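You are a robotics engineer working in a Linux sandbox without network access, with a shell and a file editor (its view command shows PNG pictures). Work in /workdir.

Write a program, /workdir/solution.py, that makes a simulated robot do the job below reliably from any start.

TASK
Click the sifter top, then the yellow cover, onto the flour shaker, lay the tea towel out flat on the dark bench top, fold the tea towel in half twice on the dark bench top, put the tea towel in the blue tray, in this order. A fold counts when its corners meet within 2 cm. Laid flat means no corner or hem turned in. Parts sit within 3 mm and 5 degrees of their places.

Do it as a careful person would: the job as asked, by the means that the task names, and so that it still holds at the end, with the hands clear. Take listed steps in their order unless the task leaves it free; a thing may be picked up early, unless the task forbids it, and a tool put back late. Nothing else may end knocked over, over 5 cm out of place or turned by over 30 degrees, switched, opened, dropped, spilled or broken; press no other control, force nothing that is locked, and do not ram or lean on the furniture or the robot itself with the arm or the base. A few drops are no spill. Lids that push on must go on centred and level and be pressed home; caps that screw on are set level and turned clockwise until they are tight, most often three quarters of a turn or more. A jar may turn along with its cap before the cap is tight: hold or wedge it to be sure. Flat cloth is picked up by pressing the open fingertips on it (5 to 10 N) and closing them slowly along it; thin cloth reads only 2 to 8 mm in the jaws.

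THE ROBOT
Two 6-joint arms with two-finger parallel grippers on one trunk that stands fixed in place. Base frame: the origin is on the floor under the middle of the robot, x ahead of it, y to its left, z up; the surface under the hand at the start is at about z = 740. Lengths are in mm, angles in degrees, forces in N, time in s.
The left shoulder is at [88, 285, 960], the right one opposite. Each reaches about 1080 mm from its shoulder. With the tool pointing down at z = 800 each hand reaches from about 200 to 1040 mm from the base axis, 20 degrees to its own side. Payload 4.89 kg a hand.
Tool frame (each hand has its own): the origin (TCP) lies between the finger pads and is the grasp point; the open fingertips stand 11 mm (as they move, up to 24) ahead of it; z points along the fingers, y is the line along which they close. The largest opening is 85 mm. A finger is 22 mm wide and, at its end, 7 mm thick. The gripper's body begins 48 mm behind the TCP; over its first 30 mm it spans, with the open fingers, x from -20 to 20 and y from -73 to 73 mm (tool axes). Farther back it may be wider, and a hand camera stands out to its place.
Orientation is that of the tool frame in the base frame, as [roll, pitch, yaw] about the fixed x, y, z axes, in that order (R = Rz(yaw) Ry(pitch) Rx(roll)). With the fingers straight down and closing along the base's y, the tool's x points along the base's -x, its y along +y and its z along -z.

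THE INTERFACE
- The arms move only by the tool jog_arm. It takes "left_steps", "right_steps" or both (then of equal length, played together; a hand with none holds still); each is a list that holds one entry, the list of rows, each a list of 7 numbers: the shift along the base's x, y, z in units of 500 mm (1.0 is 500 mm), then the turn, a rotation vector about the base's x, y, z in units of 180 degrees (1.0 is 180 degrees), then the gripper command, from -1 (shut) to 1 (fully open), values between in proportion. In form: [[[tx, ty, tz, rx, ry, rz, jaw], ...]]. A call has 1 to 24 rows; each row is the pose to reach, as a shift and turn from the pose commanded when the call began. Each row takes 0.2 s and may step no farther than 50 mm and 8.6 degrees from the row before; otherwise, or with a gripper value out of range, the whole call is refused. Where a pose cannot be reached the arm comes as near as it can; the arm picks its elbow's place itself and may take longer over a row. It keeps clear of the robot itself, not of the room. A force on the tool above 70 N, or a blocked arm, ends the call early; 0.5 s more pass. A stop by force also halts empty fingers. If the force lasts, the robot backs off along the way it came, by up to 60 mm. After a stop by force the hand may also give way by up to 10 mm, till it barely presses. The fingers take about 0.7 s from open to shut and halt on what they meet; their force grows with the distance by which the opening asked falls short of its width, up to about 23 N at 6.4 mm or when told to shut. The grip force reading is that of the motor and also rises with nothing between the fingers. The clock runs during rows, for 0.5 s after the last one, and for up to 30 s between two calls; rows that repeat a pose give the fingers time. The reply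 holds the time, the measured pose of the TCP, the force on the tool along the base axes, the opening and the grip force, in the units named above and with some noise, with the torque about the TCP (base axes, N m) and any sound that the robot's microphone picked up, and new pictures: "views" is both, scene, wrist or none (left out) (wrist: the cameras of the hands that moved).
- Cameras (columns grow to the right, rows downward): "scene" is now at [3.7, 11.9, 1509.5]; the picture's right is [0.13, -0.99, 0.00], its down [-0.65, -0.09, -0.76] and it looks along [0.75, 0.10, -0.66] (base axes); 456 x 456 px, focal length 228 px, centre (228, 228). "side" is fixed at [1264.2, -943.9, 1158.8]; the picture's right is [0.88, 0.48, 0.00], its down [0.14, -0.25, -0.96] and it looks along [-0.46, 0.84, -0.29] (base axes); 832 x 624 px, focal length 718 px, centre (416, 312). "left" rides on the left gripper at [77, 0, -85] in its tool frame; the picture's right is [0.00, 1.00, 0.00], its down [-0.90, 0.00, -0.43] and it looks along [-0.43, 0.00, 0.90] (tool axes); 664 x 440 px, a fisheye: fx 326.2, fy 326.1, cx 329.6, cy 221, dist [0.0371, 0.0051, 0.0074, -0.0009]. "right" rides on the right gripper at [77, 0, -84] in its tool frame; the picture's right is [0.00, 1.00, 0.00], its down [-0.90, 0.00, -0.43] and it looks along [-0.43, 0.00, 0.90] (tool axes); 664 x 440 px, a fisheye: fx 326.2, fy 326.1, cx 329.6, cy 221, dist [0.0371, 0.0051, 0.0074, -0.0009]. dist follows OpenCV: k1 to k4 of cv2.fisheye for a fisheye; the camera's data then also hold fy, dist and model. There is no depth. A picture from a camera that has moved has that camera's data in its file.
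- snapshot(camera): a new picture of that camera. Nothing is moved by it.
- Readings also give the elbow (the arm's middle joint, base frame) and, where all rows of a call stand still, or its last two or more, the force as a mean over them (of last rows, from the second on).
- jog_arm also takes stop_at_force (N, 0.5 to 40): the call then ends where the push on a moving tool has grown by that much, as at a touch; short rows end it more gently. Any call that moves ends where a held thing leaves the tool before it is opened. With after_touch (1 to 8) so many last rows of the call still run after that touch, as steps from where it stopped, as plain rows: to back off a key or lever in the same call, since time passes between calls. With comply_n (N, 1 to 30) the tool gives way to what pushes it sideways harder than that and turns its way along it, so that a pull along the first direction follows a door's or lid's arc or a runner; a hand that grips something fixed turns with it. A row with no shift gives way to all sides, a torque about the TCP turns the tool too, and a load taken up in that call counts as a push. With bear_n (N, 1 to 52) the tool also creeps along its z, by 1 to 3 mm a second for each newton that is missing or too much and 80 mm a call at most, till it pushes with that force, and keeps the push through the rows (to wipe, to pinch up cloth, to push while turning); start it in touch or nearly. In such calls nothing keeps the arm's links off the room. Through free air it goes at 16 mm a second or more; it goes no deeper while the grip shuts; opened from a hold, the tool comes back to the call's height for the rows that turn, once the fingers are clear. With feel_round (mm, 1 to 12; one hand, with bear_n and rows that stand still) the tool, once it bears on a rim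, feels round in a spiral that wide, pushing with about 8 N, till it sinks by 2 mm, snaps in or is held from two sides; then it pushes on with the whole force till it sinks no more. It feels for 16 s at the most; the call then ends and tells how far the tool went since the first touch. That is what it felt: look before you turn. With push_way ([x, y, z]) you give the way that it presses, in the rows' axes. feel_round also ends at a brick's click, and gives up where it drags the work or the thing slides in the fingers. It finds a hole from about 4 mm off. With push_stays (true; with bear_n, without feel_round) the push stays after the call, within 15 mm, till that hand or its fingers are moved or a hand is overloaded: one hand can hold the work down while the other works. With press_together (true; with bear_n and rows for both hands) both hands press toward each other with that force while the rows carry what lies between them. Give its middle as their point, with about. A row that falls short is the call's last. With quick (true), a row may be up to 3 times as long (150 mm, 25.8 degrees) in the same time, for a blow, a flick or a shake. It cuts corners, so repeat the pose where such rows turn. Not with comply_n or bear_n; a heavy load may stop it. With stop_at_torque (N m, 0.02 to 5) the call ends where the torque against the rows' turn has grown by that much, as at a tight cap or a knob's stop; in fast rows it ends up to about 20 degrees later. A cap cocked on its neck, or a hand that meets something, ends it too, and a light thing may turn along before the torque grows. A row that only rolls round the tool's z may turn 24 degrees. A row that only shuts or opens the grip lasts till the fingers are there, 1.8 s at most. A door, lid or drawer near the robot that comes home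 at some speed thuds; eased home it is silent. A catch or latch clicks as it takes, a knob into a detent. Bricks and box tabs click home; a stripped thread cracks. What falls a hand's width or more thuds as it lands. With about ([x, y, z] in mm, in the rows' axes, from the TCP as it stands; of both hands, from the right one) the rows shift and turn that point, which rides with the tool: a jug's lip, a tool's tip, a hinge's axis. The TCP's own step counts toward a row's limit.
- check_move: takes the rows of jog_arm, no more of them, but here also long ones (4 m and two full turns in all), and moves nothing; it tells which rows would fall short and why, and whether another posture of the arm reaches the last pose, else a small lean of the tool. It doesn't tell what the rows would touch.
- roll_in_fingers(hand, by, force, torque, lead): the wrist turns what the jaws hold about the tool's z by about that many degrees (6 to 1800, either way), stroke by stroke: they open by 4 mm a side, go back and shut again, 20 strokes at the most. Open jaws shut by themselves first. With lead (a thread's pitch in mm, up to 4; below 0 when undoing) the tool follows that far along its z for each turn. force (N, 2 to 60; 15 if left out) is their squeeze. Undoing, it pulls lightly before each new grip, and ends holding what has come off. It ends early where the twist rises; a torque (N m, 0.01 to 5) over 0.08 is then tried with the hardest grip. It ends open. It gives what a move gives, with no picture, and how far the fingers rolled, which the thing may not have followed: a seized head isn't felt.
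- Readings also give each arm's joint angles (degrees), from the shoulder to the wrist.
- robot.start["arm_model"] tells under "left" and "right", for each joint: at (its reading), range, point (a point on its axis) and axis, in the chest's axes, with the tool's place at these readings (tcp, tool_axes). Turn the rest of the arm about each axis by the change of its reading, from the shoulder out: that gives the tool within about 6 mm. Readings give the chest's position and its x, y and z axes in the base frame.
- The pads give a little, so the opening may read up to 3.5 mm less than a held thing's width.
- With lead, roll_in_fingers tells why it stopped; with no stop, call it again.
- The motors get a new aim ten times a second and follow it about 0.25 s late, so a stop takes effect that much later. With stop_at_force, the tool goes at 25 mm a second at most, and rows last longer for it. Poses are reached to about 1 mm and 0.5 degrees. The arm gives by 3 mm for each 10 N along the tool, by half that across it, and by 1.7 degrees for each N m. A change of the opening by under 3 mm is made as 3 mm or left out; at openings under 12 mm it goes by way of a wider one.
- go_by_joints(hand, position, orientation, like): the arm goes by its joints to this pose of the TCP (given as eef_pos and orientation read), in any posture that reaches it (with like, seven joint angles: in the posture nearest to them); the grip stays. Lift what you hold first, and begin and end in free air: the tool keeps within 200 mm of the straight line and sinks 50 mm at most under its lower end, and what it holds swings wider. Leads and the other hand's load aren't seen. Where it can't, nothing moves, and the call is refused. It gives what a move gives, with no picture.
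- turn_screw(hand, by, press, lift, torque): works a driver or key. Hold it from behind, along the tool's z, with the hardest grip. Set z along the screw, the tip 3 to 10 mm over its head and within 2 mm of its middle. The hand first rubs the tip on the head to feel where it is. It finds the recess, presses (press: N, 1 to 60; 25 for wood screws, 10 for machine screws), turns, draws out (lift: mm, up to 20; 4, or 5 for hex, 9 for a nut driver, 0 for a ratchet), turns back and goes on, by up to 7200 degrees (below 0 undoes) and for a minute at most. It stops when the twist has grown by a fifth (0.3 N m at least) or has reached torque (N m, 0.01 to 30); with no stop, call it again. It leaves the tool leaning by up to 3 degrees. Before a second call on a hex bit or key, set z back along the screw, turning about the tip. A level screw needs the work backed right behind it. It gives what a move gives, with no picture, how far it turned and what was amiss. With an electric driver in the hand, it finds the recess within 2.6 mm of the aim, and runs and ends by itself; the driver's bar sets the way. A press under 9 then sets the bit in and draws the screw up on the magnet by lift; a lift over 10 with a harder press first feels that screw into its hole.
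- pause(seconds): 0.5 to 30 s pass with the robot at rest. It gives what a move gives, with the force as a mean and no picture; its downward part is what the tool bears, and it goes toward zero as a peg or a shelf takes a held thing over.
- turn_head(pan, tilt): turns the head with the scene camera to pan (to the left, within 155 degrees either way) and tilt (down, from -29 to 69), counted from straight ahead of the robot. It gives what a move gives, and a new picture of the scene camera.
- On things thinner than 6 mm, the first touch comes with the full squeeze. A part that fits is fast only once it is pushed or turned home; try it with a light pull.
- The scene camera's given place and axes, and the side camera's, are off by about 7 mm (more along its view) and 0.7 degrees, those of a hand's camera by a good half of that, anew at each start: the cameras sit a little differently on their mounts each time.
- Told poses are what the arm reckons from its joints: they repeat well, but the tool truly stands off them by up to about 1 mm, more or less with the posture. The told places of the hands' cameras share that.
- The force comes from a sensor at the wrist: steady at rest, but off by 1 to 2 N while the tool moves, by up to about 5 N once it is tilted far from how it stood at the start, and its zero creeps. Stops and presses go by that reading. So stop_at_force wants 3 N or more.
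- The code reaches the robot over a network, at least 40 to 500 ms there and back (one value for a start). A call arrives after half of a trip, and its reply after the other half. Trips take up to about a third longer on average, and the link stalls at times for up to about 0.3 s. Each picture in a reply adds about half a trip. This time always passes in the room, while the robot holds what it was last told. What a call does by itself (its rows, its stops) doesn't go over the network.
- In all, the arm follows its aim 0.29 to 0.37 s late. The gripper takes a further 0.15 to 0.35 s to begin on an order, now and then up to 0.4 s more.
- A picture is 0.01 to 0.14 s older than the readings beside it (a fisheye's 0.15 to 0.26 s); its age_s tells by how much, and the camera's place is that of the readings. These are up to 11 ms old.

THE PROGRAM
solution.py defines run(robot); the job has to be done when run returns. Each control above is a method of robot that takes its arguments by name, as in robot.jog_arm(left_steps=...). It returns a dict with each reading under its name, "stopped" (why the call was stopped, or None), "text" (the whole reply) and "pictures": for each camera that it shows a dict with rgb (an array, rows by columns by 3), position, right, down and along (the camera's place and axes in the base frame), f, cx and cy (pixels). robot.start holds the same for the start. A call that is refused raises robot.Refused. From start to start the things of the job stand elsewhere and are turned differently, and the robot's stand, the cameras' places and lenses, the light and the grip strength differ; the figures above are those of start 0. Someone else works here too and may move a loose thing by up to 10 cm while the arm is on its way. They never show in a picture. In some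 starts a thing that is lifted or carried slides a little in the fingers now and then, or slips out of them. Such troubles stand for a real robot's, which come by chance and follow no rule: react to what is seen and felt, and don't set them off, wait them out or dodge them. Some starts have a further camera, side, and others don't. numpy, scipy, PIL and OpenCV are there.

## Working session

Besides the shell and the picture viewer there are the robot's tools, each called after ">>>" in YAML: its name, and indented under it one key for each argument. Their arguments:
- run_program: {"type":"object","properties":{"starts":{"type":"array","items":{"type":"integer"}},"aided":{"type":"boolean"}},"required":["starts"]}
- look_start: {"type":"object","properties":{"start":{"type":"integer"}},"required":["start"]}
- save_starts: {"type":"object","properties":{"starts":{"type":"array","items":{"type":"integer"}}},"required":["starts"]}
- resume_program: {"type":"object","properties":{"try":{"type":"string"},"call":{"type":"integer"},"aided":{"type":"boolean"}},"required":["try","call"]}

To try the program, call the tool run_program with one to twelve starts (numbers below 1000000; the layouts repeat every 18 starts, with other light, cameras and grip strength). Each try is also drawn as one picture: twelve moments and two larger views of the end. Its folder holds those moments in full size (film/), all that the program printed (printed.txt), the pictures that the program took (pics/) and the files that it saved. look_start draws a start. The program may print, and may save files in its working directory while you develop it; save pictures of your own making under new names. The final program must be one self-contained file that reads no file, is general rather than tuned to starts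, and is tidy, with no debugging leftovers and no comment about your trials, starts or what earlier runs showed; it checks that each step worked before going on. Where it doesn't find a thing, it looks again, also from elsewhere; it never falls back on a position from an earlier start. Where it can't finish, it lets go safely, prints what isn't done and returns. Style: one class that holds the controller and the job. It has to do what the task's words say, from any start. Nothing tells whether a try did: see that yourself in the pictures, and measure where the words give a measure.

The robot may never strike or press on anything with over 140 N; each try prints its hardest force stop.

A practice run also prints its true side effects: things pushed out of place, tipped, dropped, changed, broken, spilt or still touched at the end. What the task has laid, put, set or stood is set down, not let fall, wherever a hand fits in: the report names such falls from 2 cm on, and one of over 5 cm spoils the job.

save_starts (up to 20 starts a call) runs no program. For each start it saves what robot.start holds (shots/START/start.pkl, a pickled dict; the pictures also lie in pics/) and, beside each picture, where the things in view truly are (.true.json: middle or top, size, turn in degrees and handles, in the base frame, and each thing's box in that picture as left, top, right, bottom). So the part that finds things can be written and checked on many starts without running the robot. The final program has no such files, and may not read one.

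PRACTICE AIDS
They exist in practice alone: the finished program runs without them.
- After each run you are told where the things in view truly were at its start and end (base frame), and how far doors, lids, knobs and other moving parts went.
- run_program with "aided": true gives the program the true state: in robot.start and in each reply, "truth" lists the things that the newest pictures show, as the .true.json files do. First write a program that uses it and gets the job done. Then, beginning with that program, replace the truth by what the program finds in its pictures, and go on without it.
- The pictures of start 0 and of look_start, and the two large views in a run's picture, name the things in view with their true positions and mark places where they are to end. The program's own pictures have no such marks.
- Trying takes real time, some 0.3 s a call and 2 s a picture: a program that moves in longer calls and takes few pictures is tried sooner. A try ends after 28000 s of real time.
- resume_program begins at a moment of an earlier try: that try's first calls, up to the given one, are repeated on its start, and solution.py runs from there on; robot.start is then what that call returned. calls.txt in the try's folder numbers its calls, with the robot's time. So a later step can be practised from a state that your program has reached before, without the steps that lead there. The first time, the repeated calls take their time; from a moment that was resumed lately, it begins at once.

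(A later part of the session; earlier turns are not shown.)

```bash
cd /workdir/dev; cat p4_towel.py | head -520
```

```text
    # ---------------------------------------------------------------- handling cloth

    def towel_side(self):
        """Where the right side of the spread towel is to lie: clear of the tray and within both arms' reach."""
        return max(self.tray[:, 1].max() + 28, -70.0)

    def left_rest(self):
        return at((self.front + 120, self.towel_side() + 500), 300), fingers_down(-30), OPEN

    def look_at_towel(self, height=1.0):
        """A picture from above through the left hand's camera, and the towel's outline in it."""
        self.move({RIGHT: self.right_rest()})
        for dx, dy in ((0, 0), (60, 150), (-40, -120), (100, 0)):
            goal = at((self.front + 190 + dx, self.towel_side() + 250 + dy), 400)
            self.travel({LEFT: (goal, self.leaning_to_reach(LEFT, goal, 0), OPEN)}, 130)
            picture = self.picture(LEFT)
            outline = self.find_towel(picture, height)
            if outline is not None:
                return picture, outline
        raise RuntimeError("the towel is not to be seen")

    def tips(self, hand):
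        return self.aim[hand][0] + self.aim[hand][1].apply([0, 0, REACH_OF_TIPS])

    def tips_at(self, hand, point, yaw, least=0.0, toward=None, splay=0.0):
        """Pose of the hand, as upright as its reach allows, with the shut fingertips at a point."""
        rotation = self.leaning_to_reach(hand, point, yaw, least, toward, REACH_OF_TIPS, splay)
        return point - rotation.apply([0, 0, REACH_OF_TIPS]), rotation

    def touch_down(self, goals, force, offsets=None):
        """Bring the fingertips to poses just over the cloth, from above or from offsets, and let them bear on it."""
        close = all(np.linalg.norm(self.aim[hand][0] - goal[0]) < 70 for hand, goal in goals.items())
        self.travel({hand: (position + (offsets[hand] if offsets else 35 * UP), *rest)
                     for hand, (position, *rest) in goals.items()}, 0 if close else 110, rest=0)
        self.move({hand: (goal[0],) for hand, goal in goals.items()}, step=25, rest=1)
        self.move({hand: (None,) for hand in goals}, rest=3, bear_n=force)

    def pinching_pose(self, hand, point, ridge, width):
        """Both fingertips level at a point, closing across the ridge or, if that is out of reach, another way."""
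        middle = -60 if hand == LEFT else 60
        for turn, lean in itertools.product((0, 20, -20, 90, 45, -45), (0, 6, -6, 12, -12, 18, -18, 25, -25, 32, -32, 38, -38)):
            rotation = fingers_down(middle + (bearing(ridge) + turn - middle + 90) % 180 - 90, lean)
            position = point + 11 * abs(np.sin(np.radians(lean))) * UP - rotation.apply([0, 0, tip_reach(width)])
            if all(self.reaches(hand, position + lift * UP, rotation) for lift in (0, 95)):
                return position, rotation, width
        raise RuntimeError(f"the towel is out of the {hand} hand's reach")

    def slide_fingers(self, goals, shares, force):
        """Take the jaws through shares of their openings while the fingertips bear on the cloth."""
        # A hair's shift in each row keeps the fingers moving steadily instead of halting at every step.
        self.play({hand: [(self.aim[hand][0] + [0.2 * (i % 2), 0, 0], rotation, width * share) for i, share in enumerate(shares, 1)]
                   for hand, (_, rotation, width) in goals.items()}, bear_n=force)

    def pinch(self, goals, forces=(7,), good=None):
        """Press each hand's open fingertips on the cloth at (position, rotation, opening) and close them along it.

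        While the catch is not good, spread it out again and try the next force.
        """
        self.touch_down(goals, forces[0])
        for force, after in zip(forces, (*forces[1:], None)):
            self.slide_fingers(goals, np.arange(5, -3, -1).clip(0) / 6, force)
            self.move({hand: [(self.aim[hand][0] + lift * UP,) for lift in (0.5, 1, 2, 4, 7)] for hand in goals})
            self.grip(list(goals))
            if after is None or good():
                break
            self.note("again")
            self.move({hand: (self.aim[hand][0] - 7 * UP,) for hand in goals}, step=4)
            self.held = {hand: least for hand, least in self.held.items() if hand not in goals}
            self.slide_fingers(goals, np.arange(1, 7).clip(0, 4) / 3.2, force)
            self.move({hand: (self.aim[hand][0] + 15 * UP,) for hand in goals}, stop_at_force=30)
            self.move(goals, rest=2, stop_at_force=30)
            self.move({hand: (None,) for hand in goals}, rest=3, bear_n=after)
        self.move({hand: (self.aim[hand][0] + 10 * UP,) for hand in goals}, step=8)

    def grip(self, hands):
        """Shut the jaws firmly on cloth. Having halted on a fold that then gave way, they need a fresh order."""
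        if any(self.jaw[hand] for hand in hands):
            self.set_jaws({hand: [0] for hand in hands})
        for _ in range(2):
            slack = [hand for hand in hands if self.now[hand + "_grasp_force"] < 14]
            if slack:
                self.note("slack", *[(self.opening(h) * 10, self.now[h + "_grasp_force"]) for h in slack])
                self.set_jaws({hand: [3.3, 0, 0] for hand in slack})
        self.note("pinch", *[(self.opening(h) * 10, self.now[h + "_grasp_force"]) for h in hands])
        self.held.update({hand: 0.6 for hand in hands if self.opening(hand) > 0.9})
        if not all(hand in self.held for hand in hands):
            raise RuntimeError("the jaws caught no cloth")

    def pinch_at(self, spots, ridge, width, *more):
        self.pinch({hand: self.pinching_pose(hand, at(spot, 8), ridge, width) for hand, spot in spots.items()}, *more)

    def pinch_tip(self, hand, outline, outward, forces):
        """Pinch the top layer of the end that sticks out: a pointed end across, a flat corner along a hem."""
        tip, *edges = tip_of(outline, outward)
        spot, ridge, width = tip + 30 * unit(sum(edges)), sum(edges), 32.0
        if edges[0] @ edges[1] < 0.45:
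            ridge, other = sorted(edges, key=lambda edge: edge @ outward[:2])
            spot, width = spot_on_cloth(outline, tip, ridge, unit(other - (other @ ridge) * ridge)), 40.0
        self.pinch_at({hand: spot}, ridge, width, forces, lambda: self.opening(hand) < ONE_LAYER + 0.4)

    def lead(self, sides, path, step=30.0, rest=0):
        """Lead the fingertips, closing along x, through (x, height, least lean), each hand at its own y."""
        yaws = {hand: 90 if self.aim[hand][1].apply([1, 0, 0])[1] < 0 else -90 for hand in sides}
        splay = 12 if 0 < np.ptp(list(sides.values())) < 200 else 0
        self.move({hand: [self.tips_at(hand, at((x, y), height), yaws[hand], lean, 0, splay)
                          for x, height, lean in path] for hand, y in sides.items()}, step=step, rest=rest)

    def hang(self, sides, x, length, lean=0):
        """Lift the cloth clear of the bench and let it come to rest hanging at x."""
        self.move({hand: (at(self.aim[hand][0], max(self.aim[hand][0][2] - BENCH_Z, 100)),) for hand in sides})
        self.lead(sides, [((x + self.aim[RIGHT][0][0]) / 2, length + 35, lean), (x, length + 35, lean)], rest=4)
        self.shot("hang")

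    def lay_down(self, sides, length, end, drag, lean=40):
        """Lay the held cloth down toward the robot, so that its free end trails flat behind the fingertips."""
        self.hang(sides, end + length + drag, length, 15)
        self.lead(sides, [(end + length + drag - 10, length + 5, 20), (end + 40, 40, lean), (end, 12, lean)], step=22)
        self.shot("down")

    def lay_away(self, sides, length, end, lean, back=0.0):
        """Draw the held cloth in over the bench's edge, which turns out its hanging corners, and lay it down."""
        self.hang(sides, self.front - 30, length)
        last = [(end + back, 42, lean)] if back else [(end - 30, 40, 0.7 * lean)]
        self.lead(sides, [(self.front - 30, length - 80, 0), (self.front + 0.45 * length, 0.3 * length + 20, 0),
                          *last, (end, 12, lean)], step=25)
        self.shot("away")

    def release(self, hands, shift=(0, 0), opening=30):
        """Open the jaws, draw them off the cloth by a level shift and rise."""
        self.let_go({hand: opening for hand in hands})
        self.move({hand: [(self.aim[hand][0] + [*shift, height],) for height in (15, 100)] for hand in hands})

    # ---------------------------------------------------------------- spreading the towel

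    def trail(self):
        """Let the towel hang from the left hand and draw it out in a line; gives its outline and direction."""
        side = self.towel_side()
        top, end = at((self.front + 230, side + 10), 550), at((self.front + 45, self.left_end - 165), 36)
        rise = at(0.5 * (self.aim[LEFT][0] + top), 480)
        hanging = self.leaning_to_reach(LEFT, top, -70, least=30)
        self.move({LEFT: [(at(self.aim[LEFT][0], 200),), (rise, hanging), (top,)]}, rest=3)
        self.move({LEFT: [(at(0.25 * top + 0.75 * end, 120), fingers_down(-75)), (end,)]}, step=35)
        view = at((self.front + 150, side + 130), 290)
        self.move({RIGHT: (view, self.leaning_to_reach(RIGHT, view, 10))}, rest=1)
        outline = self.find_towel(self.picture(RIGHT), 5.0)
        if outline is None:
            raise RuntimeError("the trailed towel is not to be seen")
        return outline, unit((top - end)[:2])

    def shake_out(self, outline, folded):
        """The lowest point of a hanging towel is a corner. Held by two such, it drapes with a long hem on top."""
        middle, shoulder = outline.mean(0), self.shoulder(LEFT)[:2]
        outward = unit(max(outline, key=lambda point: np.linalg.norm(point - middle) + 0.3 * point[1]
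                           - 3 * max(0, np.linalg.norm(point - shoulder) - 880)) - middle)
        if folded:
            outward = heading(-135)                     # where the folds leave the corners
        for least in (440, 365, 0):
            self.pinch_tip(LEFT, outline, outward, (6,) if least == 440 else (6, 4))
            outline, outward = self.trail()
            length = np.linalg.norm(tip_of(outline, outward)[0] - self.aim[LEFT][0][:2])
            self.note("trail", length)
            if length > least:
                break
            self.move({RIGHT: self.right_rest()})
            self.release([LEFT])
        self.pinch_tip(RIGHT, outline, outward, (6, 4))
        span = max(self.stretch(485 - np.linalg.norm((self.tips(LEFT) - self.tips(RIGHT))[:2])) - 8, 260)
        side = self.towel_side() + 30
        self.lay_down({RIGHT: side, LEFT: side + span}, 280, self.front + 40, 70, lean=15)
        self.release(HANDS)

    def stretch(self, slack):
        """Draw the hands apart by so much, or until the cloth between them is taut; gives their distance."""
        self.move({hand: (self.aim[hand][0] + 25 * UP,) for hand in HANDS})
        along = unit((self.tips(LEFT) - self.tips(RIGHT)) * [1, 1, 0])
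        taut = slack > 8 and not self.move({hand: (self.aim[hand][0] + side * slack / 2 * along,)
                                            for hand, side in SIDE.items()}, step=2, stop_at_force=3.5)
        if taut:
            self.move({hand: (self.aim[hand][0] - 3 * side * along,) for hand, side in SIDE.items()})
        self.note("stretch", slack, str(taut), np.linalg.norm((self.tips(LEFT) - self.tips(RIGHT))[:2]))
        return np.linalg.norm((self.tips(LEFT) - self.tips(RIGHT))[:2]) + (max(slack, -5) if slack <= 8 else 0)

    def lay_by_hem(self, outline, right, left, inward):
        """Take the towel by the ends of a long hem and lay it out afresh, the same face up."""
        along = unit(left - right)
        spots = {RIGHT: spot_on_cloth(outline, right, along, inward), LEFT: spot_on_cloth(outline, left, -along, inward)}
        self.pinch_at(spots, along, 44.0)
        span = self.stretch(TOWEL_LONG - 6 - np.linalg.norm(left - right))
        sides = {hand: self.towel_side() + (TOWEL_LONG + side * span) / 2 for hand, side in SIDE.items()}
        if inward[0] > 0:
            self.lay_down(sides, 285, self.front + 25, 70, lean=25)
            self.release(HANDS, (-20, 0))
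        else:
            self.lay_away(sides, 285, self.front + 365, lean=28, back=15)
            self.release(HANDS, (10, 0))
            self.draw_flat()

    def slide_corners(self, outline, corners, shifts):
        """Press a corner flat under each hand's shut fingertips and slide it by that hand's shift."""
        goals, offsets = {}, {}
        for hand, side in SIDE.items():
            corner = min(outline, key=lambda point: np.linalg.norm(point - corners[hand]))
            spot = corner + [10 * np.sign(outline[:, 0].mean() - corner[0]), -12 * side]
            goals[hand], offsets[hand] = (*self.tips_at(hand, at(spot, 6), -90 * side), 0), [0, -20 * side, 20]
        self.touch_down(goals, 7, offsets)
        self.move({hand: (self.aim[hand][0] + [*shifts[hand], 0],) for hand in HANDS}, step=10, rest=2)
        self.shot("slid")
        self.move({hand: (self.aim[hand][0] + 60 * UP,) for hand in HANDS})

    def draw_flat(self):
        """Slide the towel by its near corners toward the bench's edge; that draws its far hem out."""
        _, outline = self.look_at_towel()
        right, *_, left = quadrangle(outline)[0]
        self.note("laid", np.linalg.norm(left - right))
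        if abs(np.linalg.norm(left - right) - TOWEL_LONG) < 25:
            ends = {RIGHT: right, LEFT: left}
            self.slide_corners(outline, ends, {hand: [self.front + 25 - ends[hand][0], 2 * side] for hand, side in SIDE.items()})

    def square_up(self, outline, corners):
        """Pull out the diagonal that is too short."""
        error = skew(corners)
        right, left = corners[[0, 2]] if error < 0 else corners[[1, 3]]
        pull = (3.5 + 0.9 * abs(error)) * unit(left - right)
        self.slide_corners(outline, {RIGHT: right, LEFT: left}, {RIGHT: -pull, LEFT: pull})

    def turn_round(self, corners):
        """Turn the spread towel half round under two fingertips on its diagonal; the hands change places on the way."""
        start, roomy = corners.mean(0), np.array([self.front + 192, self.tray[:, 1].max() + 280])
        for first, last in ((126, 6), (162, 102)):
            ways = {hand: [(*self.tips_at(hand, at(start + (roomy - start) * min(1, turn / 30), 6)
                                          + 178 * side * heading(first - turn), 60 - turn), 0)
                           for turn in range(0, first - last + 1, 6)] for hand, side in SIDE.items()}
            self.touch_down({hand: way[0] for hand, way in ways.items()}, 5)
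            self.move({hand: [(position + (self.aim[hand][0] - way[0][0]) * UP, *rest) for position, *rest in way[1:]]
                       for hand, way in ways.items()}, rest=1, bear_n=5)
            self.shot("turned")
            self.move({hand: [(self.aim[hand][0] + 50 * UP,), (at(roomy + [-40, 170 * side], 130), fingers_down(0, 20, 0))]
                       for hand, side in SIDE.items()})
            start = roomy

    def smooth_corner(self, corners, index, gap):
        """Hold the cloth under one fingertip while the other sweeps a turned-up corner outward and presses it flat."""
        hand, corner = HANDS[index < 2], corners[index]
        outward = np.r_[-unit(sum(unit(corners[(index + step) % 4] - corner) for step in (-1, 1))), 0]
        anchor, across = at(corner, 6) - (2 * gap + 38) * outward, np.cross(UP, outward)
        _, level, _ = self.pinching_pose(hand, anchor + gap * outward, across, 40)

        def pose(opening, lift, height=0.0):
            rotation = Rotation.from_rotvec(-lift / (opening + 8) * across) * level
            inner = np.sign(rotation.apply([0, -1, 0]) @ outward) * (opening / 2 + 4)
            return anchor + height * UP - rotation.apply([0, inner, tip_reach(opening)]), rotation, opening

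        self.touch_down({hand: pose(16, 7)}, 5)
        self.closeup("anchor")
        height, widest = self.aim[hand][0][2] - pose(16, 7)[0][2], min(OPEN, gap + 40)
        self.play({hand: [pose(opening, 7, height) for opening in np.linspace(16, 1.3 * widest, 9)[1:].clip(0, widest)]}, bear_n=5)
        self.closeup("swept")
        self.move({hand: pose(widest, 0, height)}, rest=3, bear_n=12)
        self.closeup("ironed")
        self.move({hand: (self.aim[hand][0] + 15 * UP,)}, rest=2, stop_at_force=40)
        self.move({hand: (self.aim[hand][0] + 90 * UP,)})
        self.closeup("lifted")

    # ---------------------------------------------------------------- folding the towel

    def fold_once(self, corners):
        """Lift the towel by both ends of its long middle line, swing it round and lay it down doubled toward the left."""
        right, left = corners[:2].mean(0), corners[2:].mean(0)
        middle, half, start = (left + right) / 2, np.linalg.norm(left - right) / 2 - 18, bearing(left - right)
        splays = {RIGHT: 0, LEFT: 27}

        def poses(centre, height, yaw, lean=0):
            return {hand: self.tips_at(hand, at(centre, height) + side * (half + 1) * heading(yaw), yaw,
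                                       lean * (hand == LEFT), -90 if lean else None, splays[hand]) for hand, side in SIDE.items()}

        goals = {}
        for hand, side in SIDE.items():
            rotation = fingers_down(start, splays[hand])
            spot = at(middle, 8 + splays[hand] / 5) + side * half * heading(start)
            goals[hand] = (spot - rotation.apply([0, 0, tip_reach(44)]), rotation, 44)
        self.pinch(goals)
        x, y = self.front + 15 + TOWEL_LONG / 2, max(self.towel_side() + 10, -5)
        swing = [poses(middle + ([x, y] - middle) * share, 200, start * (1 - share)) for share in np.linspace(0, 1, 9)]
        stages = [poses(middle, 100, start), *swing, poses((x, y), 170, 0)]
        self.move({hand: [stage[hand] for stage in stages] for hand in HANDS}, step=25, rest=4)
        self.shot("hang")
        stages = [poses((x, y + 65), 125, 0), poses((x, y + 190), 38, 0, 15), poses((x, y + 220), 10, 0, 22)]
        self.move({hand: [stage[hand] for stage in stages] for hand in HANDS}, step=20)
        self.shot("down")
        self.release(HANDS, (0, 20))

    def fold_again(self, corners):
        """Let the strip hang by one end, draw its other end in over the bench's edge and lay the held end onto that."""
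        sides = self.take_near_end(corners, 20)
        self.lead(sides, [(self.front + 130, 430, 10)], step=25)
        sides = {hand: self.towel_side() + 70 + y - sides[RIGHT] for hand, y in sides.items()}
        self.lead(sides, [(self.front - 30, 440, 0)], step=20, rest=4)
        self.lead(sides, [(self.front - 30, 320, 0), (self.front + 365, 140, 20)], step=25)
        self.lead(sides, [(self.front + 255, 175, 20), (self.front + 125, 85, 28)], step=22, rest=1)
        self.shot("back")
        x, right = self.near_corner()
        sides = {hand: right + GRIP_INSET - 3 + y - sides[RIGHT] for hand, y in sides.items()}
        self.lead(sides, [(x + 50, 45, 35), (x + 16, 19, 45)], step=15, rest=1)
        self.shot("placed")
        self.release(HANDS, (-25, 0), 16)
        self.shot("released")

    def near_corner(self):
        """Where the near end and the right side of the folded towel meet on the bench."""
        outline = self.find_towel(self.picture(RIGHT), 3.0, 105.0)
        if outline is None:
            raise RuntimeError("the towel's near end is not to be seen")
        y = outline[outline[:, 0] < outline[:, 0].min() + 30, 1].min()
        self.note("end", outline[outline[:, 1] < y + 40, 0].min(), y)
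        return outline[outline[:, 1] < y + 40, 0].min(), y

    def take_near_end(self, corners, overhang):
        """Slide the folded towel's near end out over the bench's edge, take all its layers by their faces and lift it."""
        spots = {RIGHT: corners[0] + [0, 28], LEFT: corners[3] - [0, 28]}
        self.touch_down({hand: (*self.tips_at(hand, at(spot + [62, 0], 9), -90 * SIDE[hand], splay=15), 0)
                         for hand, spot in spots.items()}, 6)
        self.move({hand: [(self.aim[hand][0] + [self.front - overhang - spot[0], 0, lift],) for lift in (0, 0, 70)]
                   for hand, spot in spots.items()}, step=18)
        self.lead({hand: spot[1] for hand, spot in spots.items()}, [(self.front - 55, 110, 25)], step=45, rest=1)
        _, right = self.near_corner()
        sides, ways = {RIGHT: right + GRIP_INSET, LEFT: right + TOWEL_SHORT / 2 - GRIP_INSET - 3}, {}
        path = ((-50, 10, 44), (-35, -24, 44), (-5, -26, 44), (-5, -17, 44), (-9, -8, 44),
                (-8, -3, 33), (-6, 1, 22), (-5, 4, 11), (-4, 7, 0))     # of the lower fingertip, with the opening
        for hand, y in sides.items():
            rotation = fingers_down(-90 * SIDE[hand], 60 if hand == LEFT else 72, 0) * Rotation.from_euler("y", -12, degrees=True)
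            ways[hand] = [(at((self.front + dx, y), height) - rotation.apply([0, -SIDE[hand] * jaw / 2, tip_reach(jaw)]), rotation, jaw)
                          for dx, height, jaw in path]
        self.travel({hand: way[0] for hand, way in ways.items()}, 110, rest=0)
        self.move({hand: way[1:3] for hand, way in ways.items()}, step=15, rest=1)
        self.closeup("under")
        self.move({hand: way[3:5] for hand, way in ways.items()}, step=5, rest=1)
        self.closeup("scoop")
        self.move({hand: way[5:] for hand, way in ways.items()})
        self.grip(HANDS)
        self.closeup("grip")
        self.lead(sides, [(self.front + 25, 75, 55), (self.front + 80, 160, 35), (self.front + 150, 255, 20)], step=22)
        return sides

    def put_in_tray(self, corners):
        """Carry the folded towel by its open end and lay it down in the tray."""
        if not self.find_tray(self.picture(RIGHT)):
            self.search_tray()
        sides = self.take_near_end(corners, 26)
        x, y = self.tray.mean(0)
        sides = {hand: y + side * np.ptp(list(sides.values())) / 2 for hand, side in SIDE.items()}
        self.lead(sides, [(x + 60, 260, 20), (x + 120, 255, 20)], step=25, rest=4)
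        self.lead(sides, [(x + 115, 200, 25), (x - 45, 50, 32), (x - 85, 20, 35)], step=22)
        self.shot("placed")
        self.release(HANDS, (-20, 0), 20)
        self.move({LEFT: self.left_rest(), RIGHT: self.right_rest()}, rest=1)
        outline = self.find_towel(self.picture(RIGHT), 10.0)
        if outline is None or any(cv2.pointPolygonTest(np.float32(self.tray), point, True) < -5 for point in outline):
            raise RuntimeError("the towel is not inside the tray")
        corners, misfit = quadrangle(outline)
        self.note("tray", side_lengths(corners), misfit)
        return times_folded(corners, misfit, 8.0) == 2

    def fetch_back(self, outline):
        """Bring a towel that lies in or on the tray back to the bench."""
        inner = max(outline[::5], key=lambda point: point[1] - abs(point[0] - self.tray[:, 0].mean()))
        spot = np.clip(outline.mean(0) + 0.5 * (inner - outline.mean(0)), self.tray.min(0) + 70, self.tray.max(0) - 70)
        self.move({LEFT: self.left_rest()})
        self.pinch({RIGHT: self.pinching_pose(RIGHT, at(spot, 14), heading(90), 50.0)})
        self.put_down()

    def put_down(self):
        """Lift whatever cloth the hands hold over the middle of the bench and lower it there in a heap."""
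        shift = max(0, self.towel_side() + 130 - min(self.tips(hand)[1] for hand in self.held))
        self.move({hand: (at(self.aim[hand][0], max(self.aim[hand][0][2] - BENCH_Z, 200)),) for hand in self.held})
        self.lead({hand: self.tips(hand)[1] for hand in self.held}, [(self.front + 150, 430, 0)])
        self.lead({hand: self.tips(hand)[1] + shift for hand in self.held}, [(self.front + 200, 430, 0), (self.front + 230, 30, 0)])
        self.release(list(self.held))

    def hands_off(self):
        """Get rid of any cloth gently and take the hands away."""
        if any(self.tips(hand)[2] > BENCH_Z + 70 or self.tips(hand)[0] < self.front + 10 for hand in self.held):
            idle = {hand: self.left_rest() if hand == LEFT else self.right_rest() for hand in HANDS if hand not in self.held}
            if idle:
                self.travel(idle, 150)
            self.put_down()
        self.let_go({hand: max(40, self.jaw[hand]) for hand in HANDS})
        self.move({hand: (at(self.aim[hand][0], max(150, self.aim[hand][0][2] - BENCH_Z)),) for hand in HANDS})

    def work_on_towel(self):
        """Look at the towel and take the one step that its shape calls for; True once it lies folded in the tray."""
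        picture, outline = self.look_at_towel(1.0 + 2.5 * (0 if self.folds is None else self.folds + 1))
        corners, misfit = quadrangle(outline)
        shape = times_folded(corners, misfit)
        self.note("look", str(shape), side_lengths(corners), misfit, skew(corners))
        was_folded = self.folds is not None
        in_order = shape == 0 or self.folds is not None and shape in (self.folds, self.folds + 1)
        self.folds = shape if in_order else None
        gaps = np.linalg.norm(corners[:, None] - outline, axis=2).min(1)
        ears = [index for index, gap in enumerate(gaps) if 8 < gap < 35] if is_spread(corners) and not self.smoothed else []
        share = cv2.contourArea(outline.astype(np.float32)) / (TOWEL_SHORT * TOWEL_LONG)
        hems = [hem for hem in long_hems(picture, outline) if share > 0.61 or self.lays == 0 and share > 0.43 and hem[3][0] < 0]
        if outline[:, 1].mean() < self.tray[:, 1].max():
            self.fetch_back(outline)
        elif self.folds == 0 and abs(skew(corners)) > 5 and self.squarings < 1:
            self.squarings += 1
            self.square_up(outline, corners)
        elif self.folds == 0:
            self.checkpoint("flat")
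            self.squarings = 0
            self.lays = None
            self.fold_once(corners)
        elif self.folds == 1:
            self.checkpoint("f1")
            self.fold_again(corners)
        elif self.folds == 2:
            self.checkpoint("f2")
            return self.put_in_tray(corners)
        elif ears:
            self.smoothed = True
            for index in ears:
                self.note("ear", index, gaps[index])
                self.smooth_corner(corners, index, gaps[index])
        elif hems and self.lays != MOST_LAYS:
            flaw, right, left, inward = min(hems, key=lambda hem: hem[0] - 4 * np.sign(hem[3][0]))
            self.lays, self.smoothed = (self.lays or 0) + 1, False
            self.note("hem", flaw, np.sign(inward[0]))
            self.lay_by_hem(outline, right, left, inward)
        else:
            self.lays = None
            self.shake_out(outline, was_folded)
            self.lays = 0
        return False
```

```bash
cd /workdir/dev; cat p2_vision.py p3_lids.py
```

```text
    # ---------------------------------------------------------------- seeing

    def picture(self, hand):
        """A picture of the hand's camera, corrected for its mount, with a mask of what the fingers leave clear."""
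        picture = remounted(self.robot.snapshot(camera=hand)["pictures"][hand], self.mount_error[hand])
        clear = clear_of_fingers(picture, *self.pose(hand), self.opening(hand), hand in self.held)
        return dict(picture, hand=hand, clear=clear)

    def against_wood(self, picture, box, height=0.0, step=1.0):
        """Plan view in log ratios to the bench's own colour, as red, green, blue and where it is in view."""
        colours, seen = plan_view(picture, (600, 1100, -380, 680), step=6.0)
        colours = colours[seen]
        warmth, redness = colours[:, 0] - colours[:, 2], colours[:, 0] - colours[:, 1]
        brown = colours[(warmth > 0.02) & (warmth < 0.5) & (redness > 0.04) & (redness < 0.35)]
        if len(brown) < 50:
            raise RuntimeError("the bench is not in view")
        wood = np.median(brown[brown[:, 1] <= np.percentile(brown[:, 1], 70)], axis=0)
        colours, seen = plan_view(picture, box, height, step)
        return (*np.moveaxis(colours - wood, -1, 0), seen)

    def grain_matches(self, first, second, size=56, slack=20):
        """Pixels in two pictures that show the same patches of wood grain."""
        middle = (first["position"] + second["position"]) / 2
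        box = (600, 980, middle[1] - 300, middle[1] + 300)
        grain, usable = [], True
        for picture in (first, second):
            red, green, blue, seen = self.against_wood(picture, box)
            usable = usable & seen & (np.abs(green) < 0.45) & (np.abs(red - blue) < 0.22)
            colours = np.dstack([red, green, blue])
            grain.append(cv2.GaussianBlur(colours, (0, 0), 1.5) - cv2.GaussianBlur(colours, (0, 0), 6))
        pairs = []
        for i, j in itertools.product(*(range(slack, n - size - slack, size // 2) for n in usable.shape)):
            if not usable[i - 4:i + size + 4, j - 4:j + size + 4].all():
                continue
            fit = cv2.matchTemplate(grain[1][i - slack:i + size + slack, j - slack:j + size + slack],
                                    grain[0][i:i + size, j:j + size], cv2.TM_CCOEFF_NORMED)
            u, v = np.unravel_index(fit.argmax(), fit.shape)
            if fit[u, v] > 0.5 and 0 < min(u, v) and max(u, v) < 2 * slack:
                fine = [(a - c) / (2 * (a - 2 * b + c)) for a, b, c in (fit[u - 1:u + 2, v], fit[u, v - 1:v + 2])]
                point = at((box[0] + i + size / 2, box[2] + j + size / 2), 0)
                pairs.append((point, point + [u + fine[0] - slack, v + fine[1] - slack, 0]))
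        pairs = np.reshape(pairs, (-1, 2, 3))
        return to_pixels(first, pairs[:, 0]), to_pixels(second, pairs[:, 1])

    def calibrate(self, pictures):
        """Find how the hand cameras sit on their mounts, so that the wood grain agrees between the pictures."""
        links = [(a, b, *self.grain_matches(a, b)) for a, b in itertools.combinations(pictures, 2)]

        def misfit(errors):
            error = dict(zip(HANDS, errors.reshape(2, 6)))
            gaps = [to_plane(remounted(a, error[a["hand"]]), in_a, BENCH_Z)
                    - to_plane(remounted(b, error[b["hand"]]), in_b, BENCH_Z) for a, b, in_a, in_b in links if len(in_a)]
            return np.concatenate([gap[:, :2].ravel() for gap in gaps] + [0.05 * errors])

        errors = least_squares(misfit, np.zeros(12), loss="soft_l1").x
        errors = least_squares(misfit, errors, loss="cauchy", f_scale=0.7).x
        self.mount_error = dict(zip(HANDS, errors.reshape(2, 6)))
        return [remounted(picture, self.mount_error[picture["hand"]]) for picture in pictures]

    def find_bench(self, picture):
        """The front edge and the left end are where the brown of the wood ends."""
        box = (540, 900, 150, 900)
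        red, _, blue, seen = self.against_wood(picture, box)
        warmth = np.where(seen, np.clip(red - blue, -0.3, 0.1), np.nan)

        def steepest_rise(profile):
            rise = np.nan_to_num(np.convolve(profile, np.r_[np.ones(6), -np.ones(6)], "valid"))
            return int(rise.argmax()) + 5.5

        self.front = box[0] + steepest_rise(np.ma.masked_invalid(warmth[:140, :400]).mean(1).filled(np.nan))
        self.left_end = box[3] - 1 - steepest_rise(np.ma.masked_invalid(warmth[80:, :400:-1]).mean(0).filled(np.nan))

    def find_tray(self, picture):
        """Note the corners of the tray's rim if the whole of it is in view."""
        box = (self.front - 40, self.front + 520, picture["position"][1] - 380, picture["position"][1] + 380)
        red, _, blue, seen = self.against_wood(picture, box, TRAY_HEIGHT, 2.0)
        on_bench = np.arange(len(red))[:, None] * 2.0 > 40
        mask = cv2.morphologyEx((seen & on_bench & (blue - red > 0.45)).astype(np.uint8), cv2.MORPH_OPEN, disc(2))
        for outline in outlines(mask)[:1]:
            rectangle = cv2.minAreaRect(outline * 2.0)
            if 215 < min(rectangle[1]) < 260 and 280 < max(rectangle[1]) < 325:
                self.tray = cv2.boxPoints(rectangle).astype(float) + [box[0], box[2]]
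                return True
        return False

    def height_of(self, name):
        return SEATED_TOP[self.lids_on[-1]] if name == "shaker" and self.lids_on else PARTS[name]["height"]

    def face_of(self, name):
        """The part whose top face shows from above."""
        return self.lids_on[-1] if name == "shaker" and self.lids_on else name

    def spot_part(self, name, pictures):
        """Rough place of a part: a disc of its colour on which the pictures agree at its height."""
        step, face = 2.0, self.face_of(name)
        box = (self.front, self.front + 500, self.tray[:, 1].max(), self.left_end)
        x, y = np.meshgrid(np.arange(box[0], box[1], step), np.arange(box[2], box[3], step), indexing="ij")
        total, views, darkest = 0.0, 0, np.inf
        for picture in pictures:
            red, green, blue, seen = self.against_wood(picture, box, self.height_of(name), step)
            if face == "cover":
                alike = (green > 0.35) & (green - blue > 0.1) & (red - green < 0.1)
            else:
                alike = ((blue - red > 0.21) | (green > 0.55)) & (blue - red < 0.54) & (red - green < -0.08)
            in_view = disc_mean(seen, 20 / step) > 0.9
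            share = (disc_mean(alike, 26 / step) - 2 * (disc_mean(alike, 60 / step) - 0.42).clip(0)
                     - 10 * disc_mean(red - green > 0.25, 22 / step) - 0.15 * (y > self.left_end - 70))
            total, views = total + in_view * share, views + in_view
            darkest = np.minimum(darkest, np.where(in_view, disc_mean(green, 14 / step), np.inf))
        score = total / np.maximum(views, 1) - 0.1 * (views < len(pictures))
        score[(darkest > 0.12) == (face == "shaker")] -= 0.3
        for other, place in self.places.items():
            if other != name:
                score[np.hypot(x - place[0], y - place[1]) < 45] = 0
        best = cv2.GaussianBlur(score.astype(np.float32), (0, 0), 2).argmax()
        return at((x.flat[best], y.flat[best]), 0) if score.flat[best] > 0.6 else None

    def fit_rim(self, picture, face, near, height, slack=12.0):
        """Exact middle of a part's top face close to a place, or None if its edge does not show there."""
        angles = np.radians(np.arange(0, 360, 5))
        ring = np.c_[np.cos(angles), np.sin(angles), np.zeros_like(angles)]
        grey = np.log(picture["rgb"][..., :2].mean(-1, dtype=np.float32) + 5)
        centre = at(near, height)
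        for span, step in ((slack, 1.0), (1.2, 0.2)):
            ticks = np.arange(-span, span + step / 2, step)
            centres = centre + np.array([(dx, dy, 0) for dx in ticks for dy in ticks])
            contrast = 0
            for radius, weight in PARTS[face]["edge"]:
                pixels = to_pixels(picture, centres[:, None] + radius * ring).astype(np.float32)
                contrast = contrast + weight * cv2.remap(grey, pixels[..., 0], pixels[..., 1], cv2.INTER_CUBIC)
            best = np.tanh(contrast / (0.5 if face == "cover" else 0.2)).mean(1).argmax()
            centre, support = centres[best], (contrast[best] > 0.015).mean()
        return at(centre, 0) if support > 0.72 else None

    def find_towel(self, picture, height=1.0, depth=600.0):
        """Outline of the bright patch on the bench that has the most red checks, or None."""
        step = 1.5
        box = (self.front + 2, self.front + depth, self.tray[:, 1].min() - 60, self.left_end - 8)
        red, green, blue, seen = self.against_wood(picture, box, height, step)
        bright = np.maximum(red, 0.8 * blue) + 0.4 * (red - green).clip(0)
        bare = (seen & (cv2.dilate(np.uint8(bright > 0.55), disc(4)) == 0)).astype(np.float32)
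        sheen = cv2.blur(bright * bare, (31, 31)) / np.maximum(cv2.blur(bare, (31, 31)), 0.01)
        cloth = seen & (bright > 0.33 + 0.6 * sheen.clip(0, 0.35)) & (blue - red < 0.5)
        cloth = cv2.morphologyEx(cloth.astype(np.uint8), cv2.MORPH_CLOSE, disc(3))
        count, patches = cv2.connectedComponents(cv2.morphologyEx(cloth, cv2.MORPH_OPEN, disc(1)))
        checks = np.bincount(patches[(red - green > 0.3) & (patches > 0)], minlength=count)
        if checks.max() < 30:
            return None
        return outlines(patches == checks.argmax())[0].astype(float) * step + [box[0], box[2]]

    # ---------------------------------------------------------------- the bench and the shaker

    def right_rest(self):
        """Pose from which the right hand sees the tray and is out of the left hand's way."""
        y = -260.0 if self.tray is None else self.tray[:, 1].mean() - 120
        return at((745, y), 350), fingers_down(15), OPEN

    def survey(self):
        """Calibrate the hand cameras and find the bench, the tray and the three parts."""
        pictures, self.mount_error = [], {hand: np.zeros(6) for hand in HANDS}
        self.move({LEFT: (at((720, 430), 370), fingers_down(), OPEN),
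                   RIGHT: (at((730, -40), 270), fingers_down(75), OPEN)}, rest=1)
        pictures += [self.picture(hand) for hand in HANDS]
        self.move({LEFT: (at((780, 330), 260), fingers_down(-80)), RIGHT: self.right_rest()}, rest=1)
        pictures += [self.picture(hand) for hand in HANDS]
        self.move({LEFT: (at((780, 290), 380), fingers_down())}, rest=1)
        pictures = self.calibrate(pictures + [self.picture(LEFT)])
        self.find_bench(pictures[0])
        if not self.find_tray(pictures[3]):
            self.search_tray()
        for name in ("cover", "shaker", "sifter"):
            self.note_place(name, self.spot_part(name, pictures[0::4]))
        return True

    def search_tray(self):
        position, rotation, jaw = self.right_rest()
        for shift in ((0, 0, 0), (40, 90, 20), (-50, 60, 50), (40, -90, 20), (-50, -60, 50), (80, 0, 30)):
            goal = position + shift
            self.travel({RIGHT: (goal, self.leaning_to_reach(RIGHT, goal, 15), jaw)}, 150)
            if self.find_tray(self.picture(RIGHT)):
                return
        raise RuntimeError("the tray is not to be seen")

    def note_place(self, name, place):
        if place is None:
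            self.places.pop(name, None)
        else:
            self.places[name] = place

    def search_parts(self, attempt):
        """Look over the bench afresh, from other places each time."""
        x = (740, 800, 700)[attempt % 3]
        pictures = []
        for y in (self.left_end - 250, self.left_end - (430, 400, 600)[attempt % 3]):
            self.travel({LEFT: (at((x, y), 340), self.leaning_to_reach(LEFT, at((x, y), 340), 0))}, 180)
            pictures.append(self.picture(LEFT))
        loose = [name for name in ("cover", "shaker", "sifter") if name not in self.lids_on and name != self.carried()]
        self.places = {}
        for name in loose:
            self.note_place(name, self.spot_part(name, pictures))

    def carried(self):
        return self.in_hand if LEFT in self.held else None

    def locate(self, name, yaw=0.0):
        """Exact place of a part, seen from close above it."""
        for attempt in range(4):
            if name in self.places:
                over = at(self.places[name] + 45 * heading(yaw), self.height_of(name) / 4 + 150)
                self.travel({LEFT: (over, self.leaning_to_reach(LEFT, over, yaw))}, 155)
                picture = self.picture(LEFT)
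                place = self.fit_rim(picture, self.face_of(name), self.places[name], self.height_of(name), 15.0)
                if place is not None:
                    self.places[name] = place
                    return place
            self.search_parts(attempt)
        raise RuntimeError(f"the {name} is not to be seen")

    def choose_grip(self, stations, opening, ignore):
        """Yaw and lean of the left hand that suit all the TCP stations: in reach and clear of the other parts."""
        best, least = None, np.inf
        for lean in (0, 8, -8, 16, -16, 22, -22, 28, -28):
            for yaw in range(-120, 121, 15):
                rotation = fingers_down(yaw, lean)
                gap = min(self.clearance(station, rotation, opening, ignore) for station in stations)
                cost = abs(lean) + 0.03 * abs(yaw) + 3 * max(0, 18 - gap)
                if cost < least and all(self.reaches(LEFT, station + lift * UP, rotation)
                                        for station in stations for lift in (0, 70)):
                    best, least = (yaw, lean), cost
        if best is None:
            raise RuntimeError("no grip is in reach")
        return best

    def take_part(self, name, tip_height, goal):
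        """Grip a part in a way that suits its goal too; gives the TCP's offset from its foot, and the hand's yaw."""
        width = 2 * PARTS["sifter" if name == "shaker" else name]["radius"]
        wide = width + 18
        for _ in range(4):
            place = self.locate(name)
            yaw, lean = self.choose_grip([foot + (tip_height + tip_reach(width)) * UP for foot in (place, goal)],
                                         wide, (name,))
            rotation = fingers_down(yaw, lean)
            offset = (tip_height + 11 * np.sin(np.radians(abs(lean)))) * UP - rotation.apply([0, 0, tip_reach(width)])
            self.travel({LEFT: (place + offset + 75 * UP, rotation, wide)}, 155)
            place = self.fit_rim(self.picture(LEFT), self.face_of(name), place, self.height_of(name), 6.0)
            if place is None:
                continue
            self.places[name] = place
            if not self.move({LEFT: [(place + offset + 45 * UP,), (place + offset,)]}, step=15, rest=1, stop_at_force=8):
                continue
            self.set_jaws({LEFT: [0]})
            if abs(self.opening(LEFT) - width + 1.5) < 3.5:
                self.held[LEFT], self.in_hand = width - 8, name
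                self.taken_from = self.places.pop(name), self.pose(LEFT)[0] - place
                return self.pose(LEFT)[0] - place, yaw
            self.let_go({LEFT: wide})
        raise RuntimeError(f"the {name} could not be gripped")

    def set_down(self, foot, offset):
        """Lower the part in the left hand until the bench bears it, and leave it there."""
        self.move({LEFT: (foot + offset - 12 * UP,)}, step=6, stop_at_force=4)
        self.places[self.in_hand] = foot
        self.let_go({LEFT: 78})
        self.move({LEFT: (self.aim[LEFT][0] + 50 * UP,)})

    def press(self, force, **options):
        self.move({LEFT: (None,)}, rest=2, bear_n=force, push_way=[0, 0, -1], **options)

    def seat_lid(self, name, offset, yaw):
        """Push the lid in the hand onto the shaker; True if it has snapped on or sits deep enough to let go."""
        rotation, seat = self.aim[LEFT][1], SEATED_TOP[name] - PARTS[name]["height"]
        for _ in range(3):
            self.move({LEFT: (at(self.aim[LEFT][0], max(self.aim[LEFT][0][2] - BENCH_Z, 155)),)})
            foot = self.locate("shaker", yaw) + offset
            self.move({LEFT: (foot + (self.height_of("shaker") + 25) * UP, rotation)}, step=30, rest=1)
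            if self.move({LEFT: (foot + (seat - 6) * UP,)}, step=5, stop_at_force=5):
                continue
            self.press(17)
            if not self.snaps and self.pose(LEFT)[0][2] > foot[2] + seat + 3:
                self.press(17, feel_round=6)
            return self.snaps > 0 or self.pose(LEFT)[0][2] < foot[2] + seat + 3
        return False

    def press_home(self, name):
        """Press on the middle of the lid with shut fingertips; True once it has been heard to snap."""
        rotation = self.aim[LEFT][1]
        top = at(self.places["shaker"], SEATED_TOP[name] + 3) - rotation.apply([0, 0, REACH_OF_TIPS])
        self.move({LEFT: (top + 30 * UP,)})
        self.set_jaws({LEFT: [0]})
        for force in (30, 45):
            touched = not self.move({LEFT: (top - 10 * UP,)}, step=5, stop_at_force=5)
            if touched:
                self.press(force)
            self.move({LEFT: (top + 35 * UP, rotation)})
            if self.snaps or not touched:
                break
        return touched and self.snaps > 0

    def click_on(self, name):
        """Carry a lid to the shaker and click it on. One that slipped out right above it may only need the press."""
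        shaker = self.places["shaker"] if "shaker" in self.places else self.locate("shaker")
        slipped = self.in_hand == name and name not in self.places and np.linalg.norm((self.aim[LEFT][0] - shaker)[:2]) < 35
        if not (slipped and self.press_home(name)):
            self.snaps = 0
            offset, yaw = self.take_part(name, 3.0, shaker + (SEATED_TOP[name] - PARTS[name]["height"]) * UP)
            if not self.seat_lid(name, offset, yaw):
                raise RuntimeError(f"the {name} did not go onto the shaker")
            self.let_go({LEFT: 78})
            if not self.press_home(name):
                raise RuntimeError(f"the {name} did not snap on")
        self.lids_on.append(name)
        return True

    def shift_shaker(self, goal):
        """Move the capped shaker just clear of the bench, round the left of the towel, without turning it."""
        offset, _ = self.take_part("shaker", 76.0, goal)
        start = self.pose(LEFT)[0] - offset
        bend = at(min(start, goal, key=lambda foot: foot[1]), 0) + [0, min(120, abs(goal[1] - start[1])), 0]
        self.move({LEFT: [(foot + offset + 6 * UP,) for foot in (start, bend, goal)]}, step=30, rest=1)
        self.set_down(goal, offset)

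    def clear_bench(self):
        """Stand the shaker aside if it is where the towel needs room."""
        place = self.locate("shaker")
        if place[0] < 830 or place[1] < self.towel_side() + 570:
            if self.shaker_home is None:
                self.shaker_home = place
            self.shift_shaker(at((self.front + 350, self.left_end - 125), 0))
        return True

    def return_shaker(self):
        if self.shaker_home is not None and np.linalg.norm(self.locate("shaker") - self.shaker_home) > 15:
            self.shift_shaker(self.shaker_home)
            return False
        return True
```

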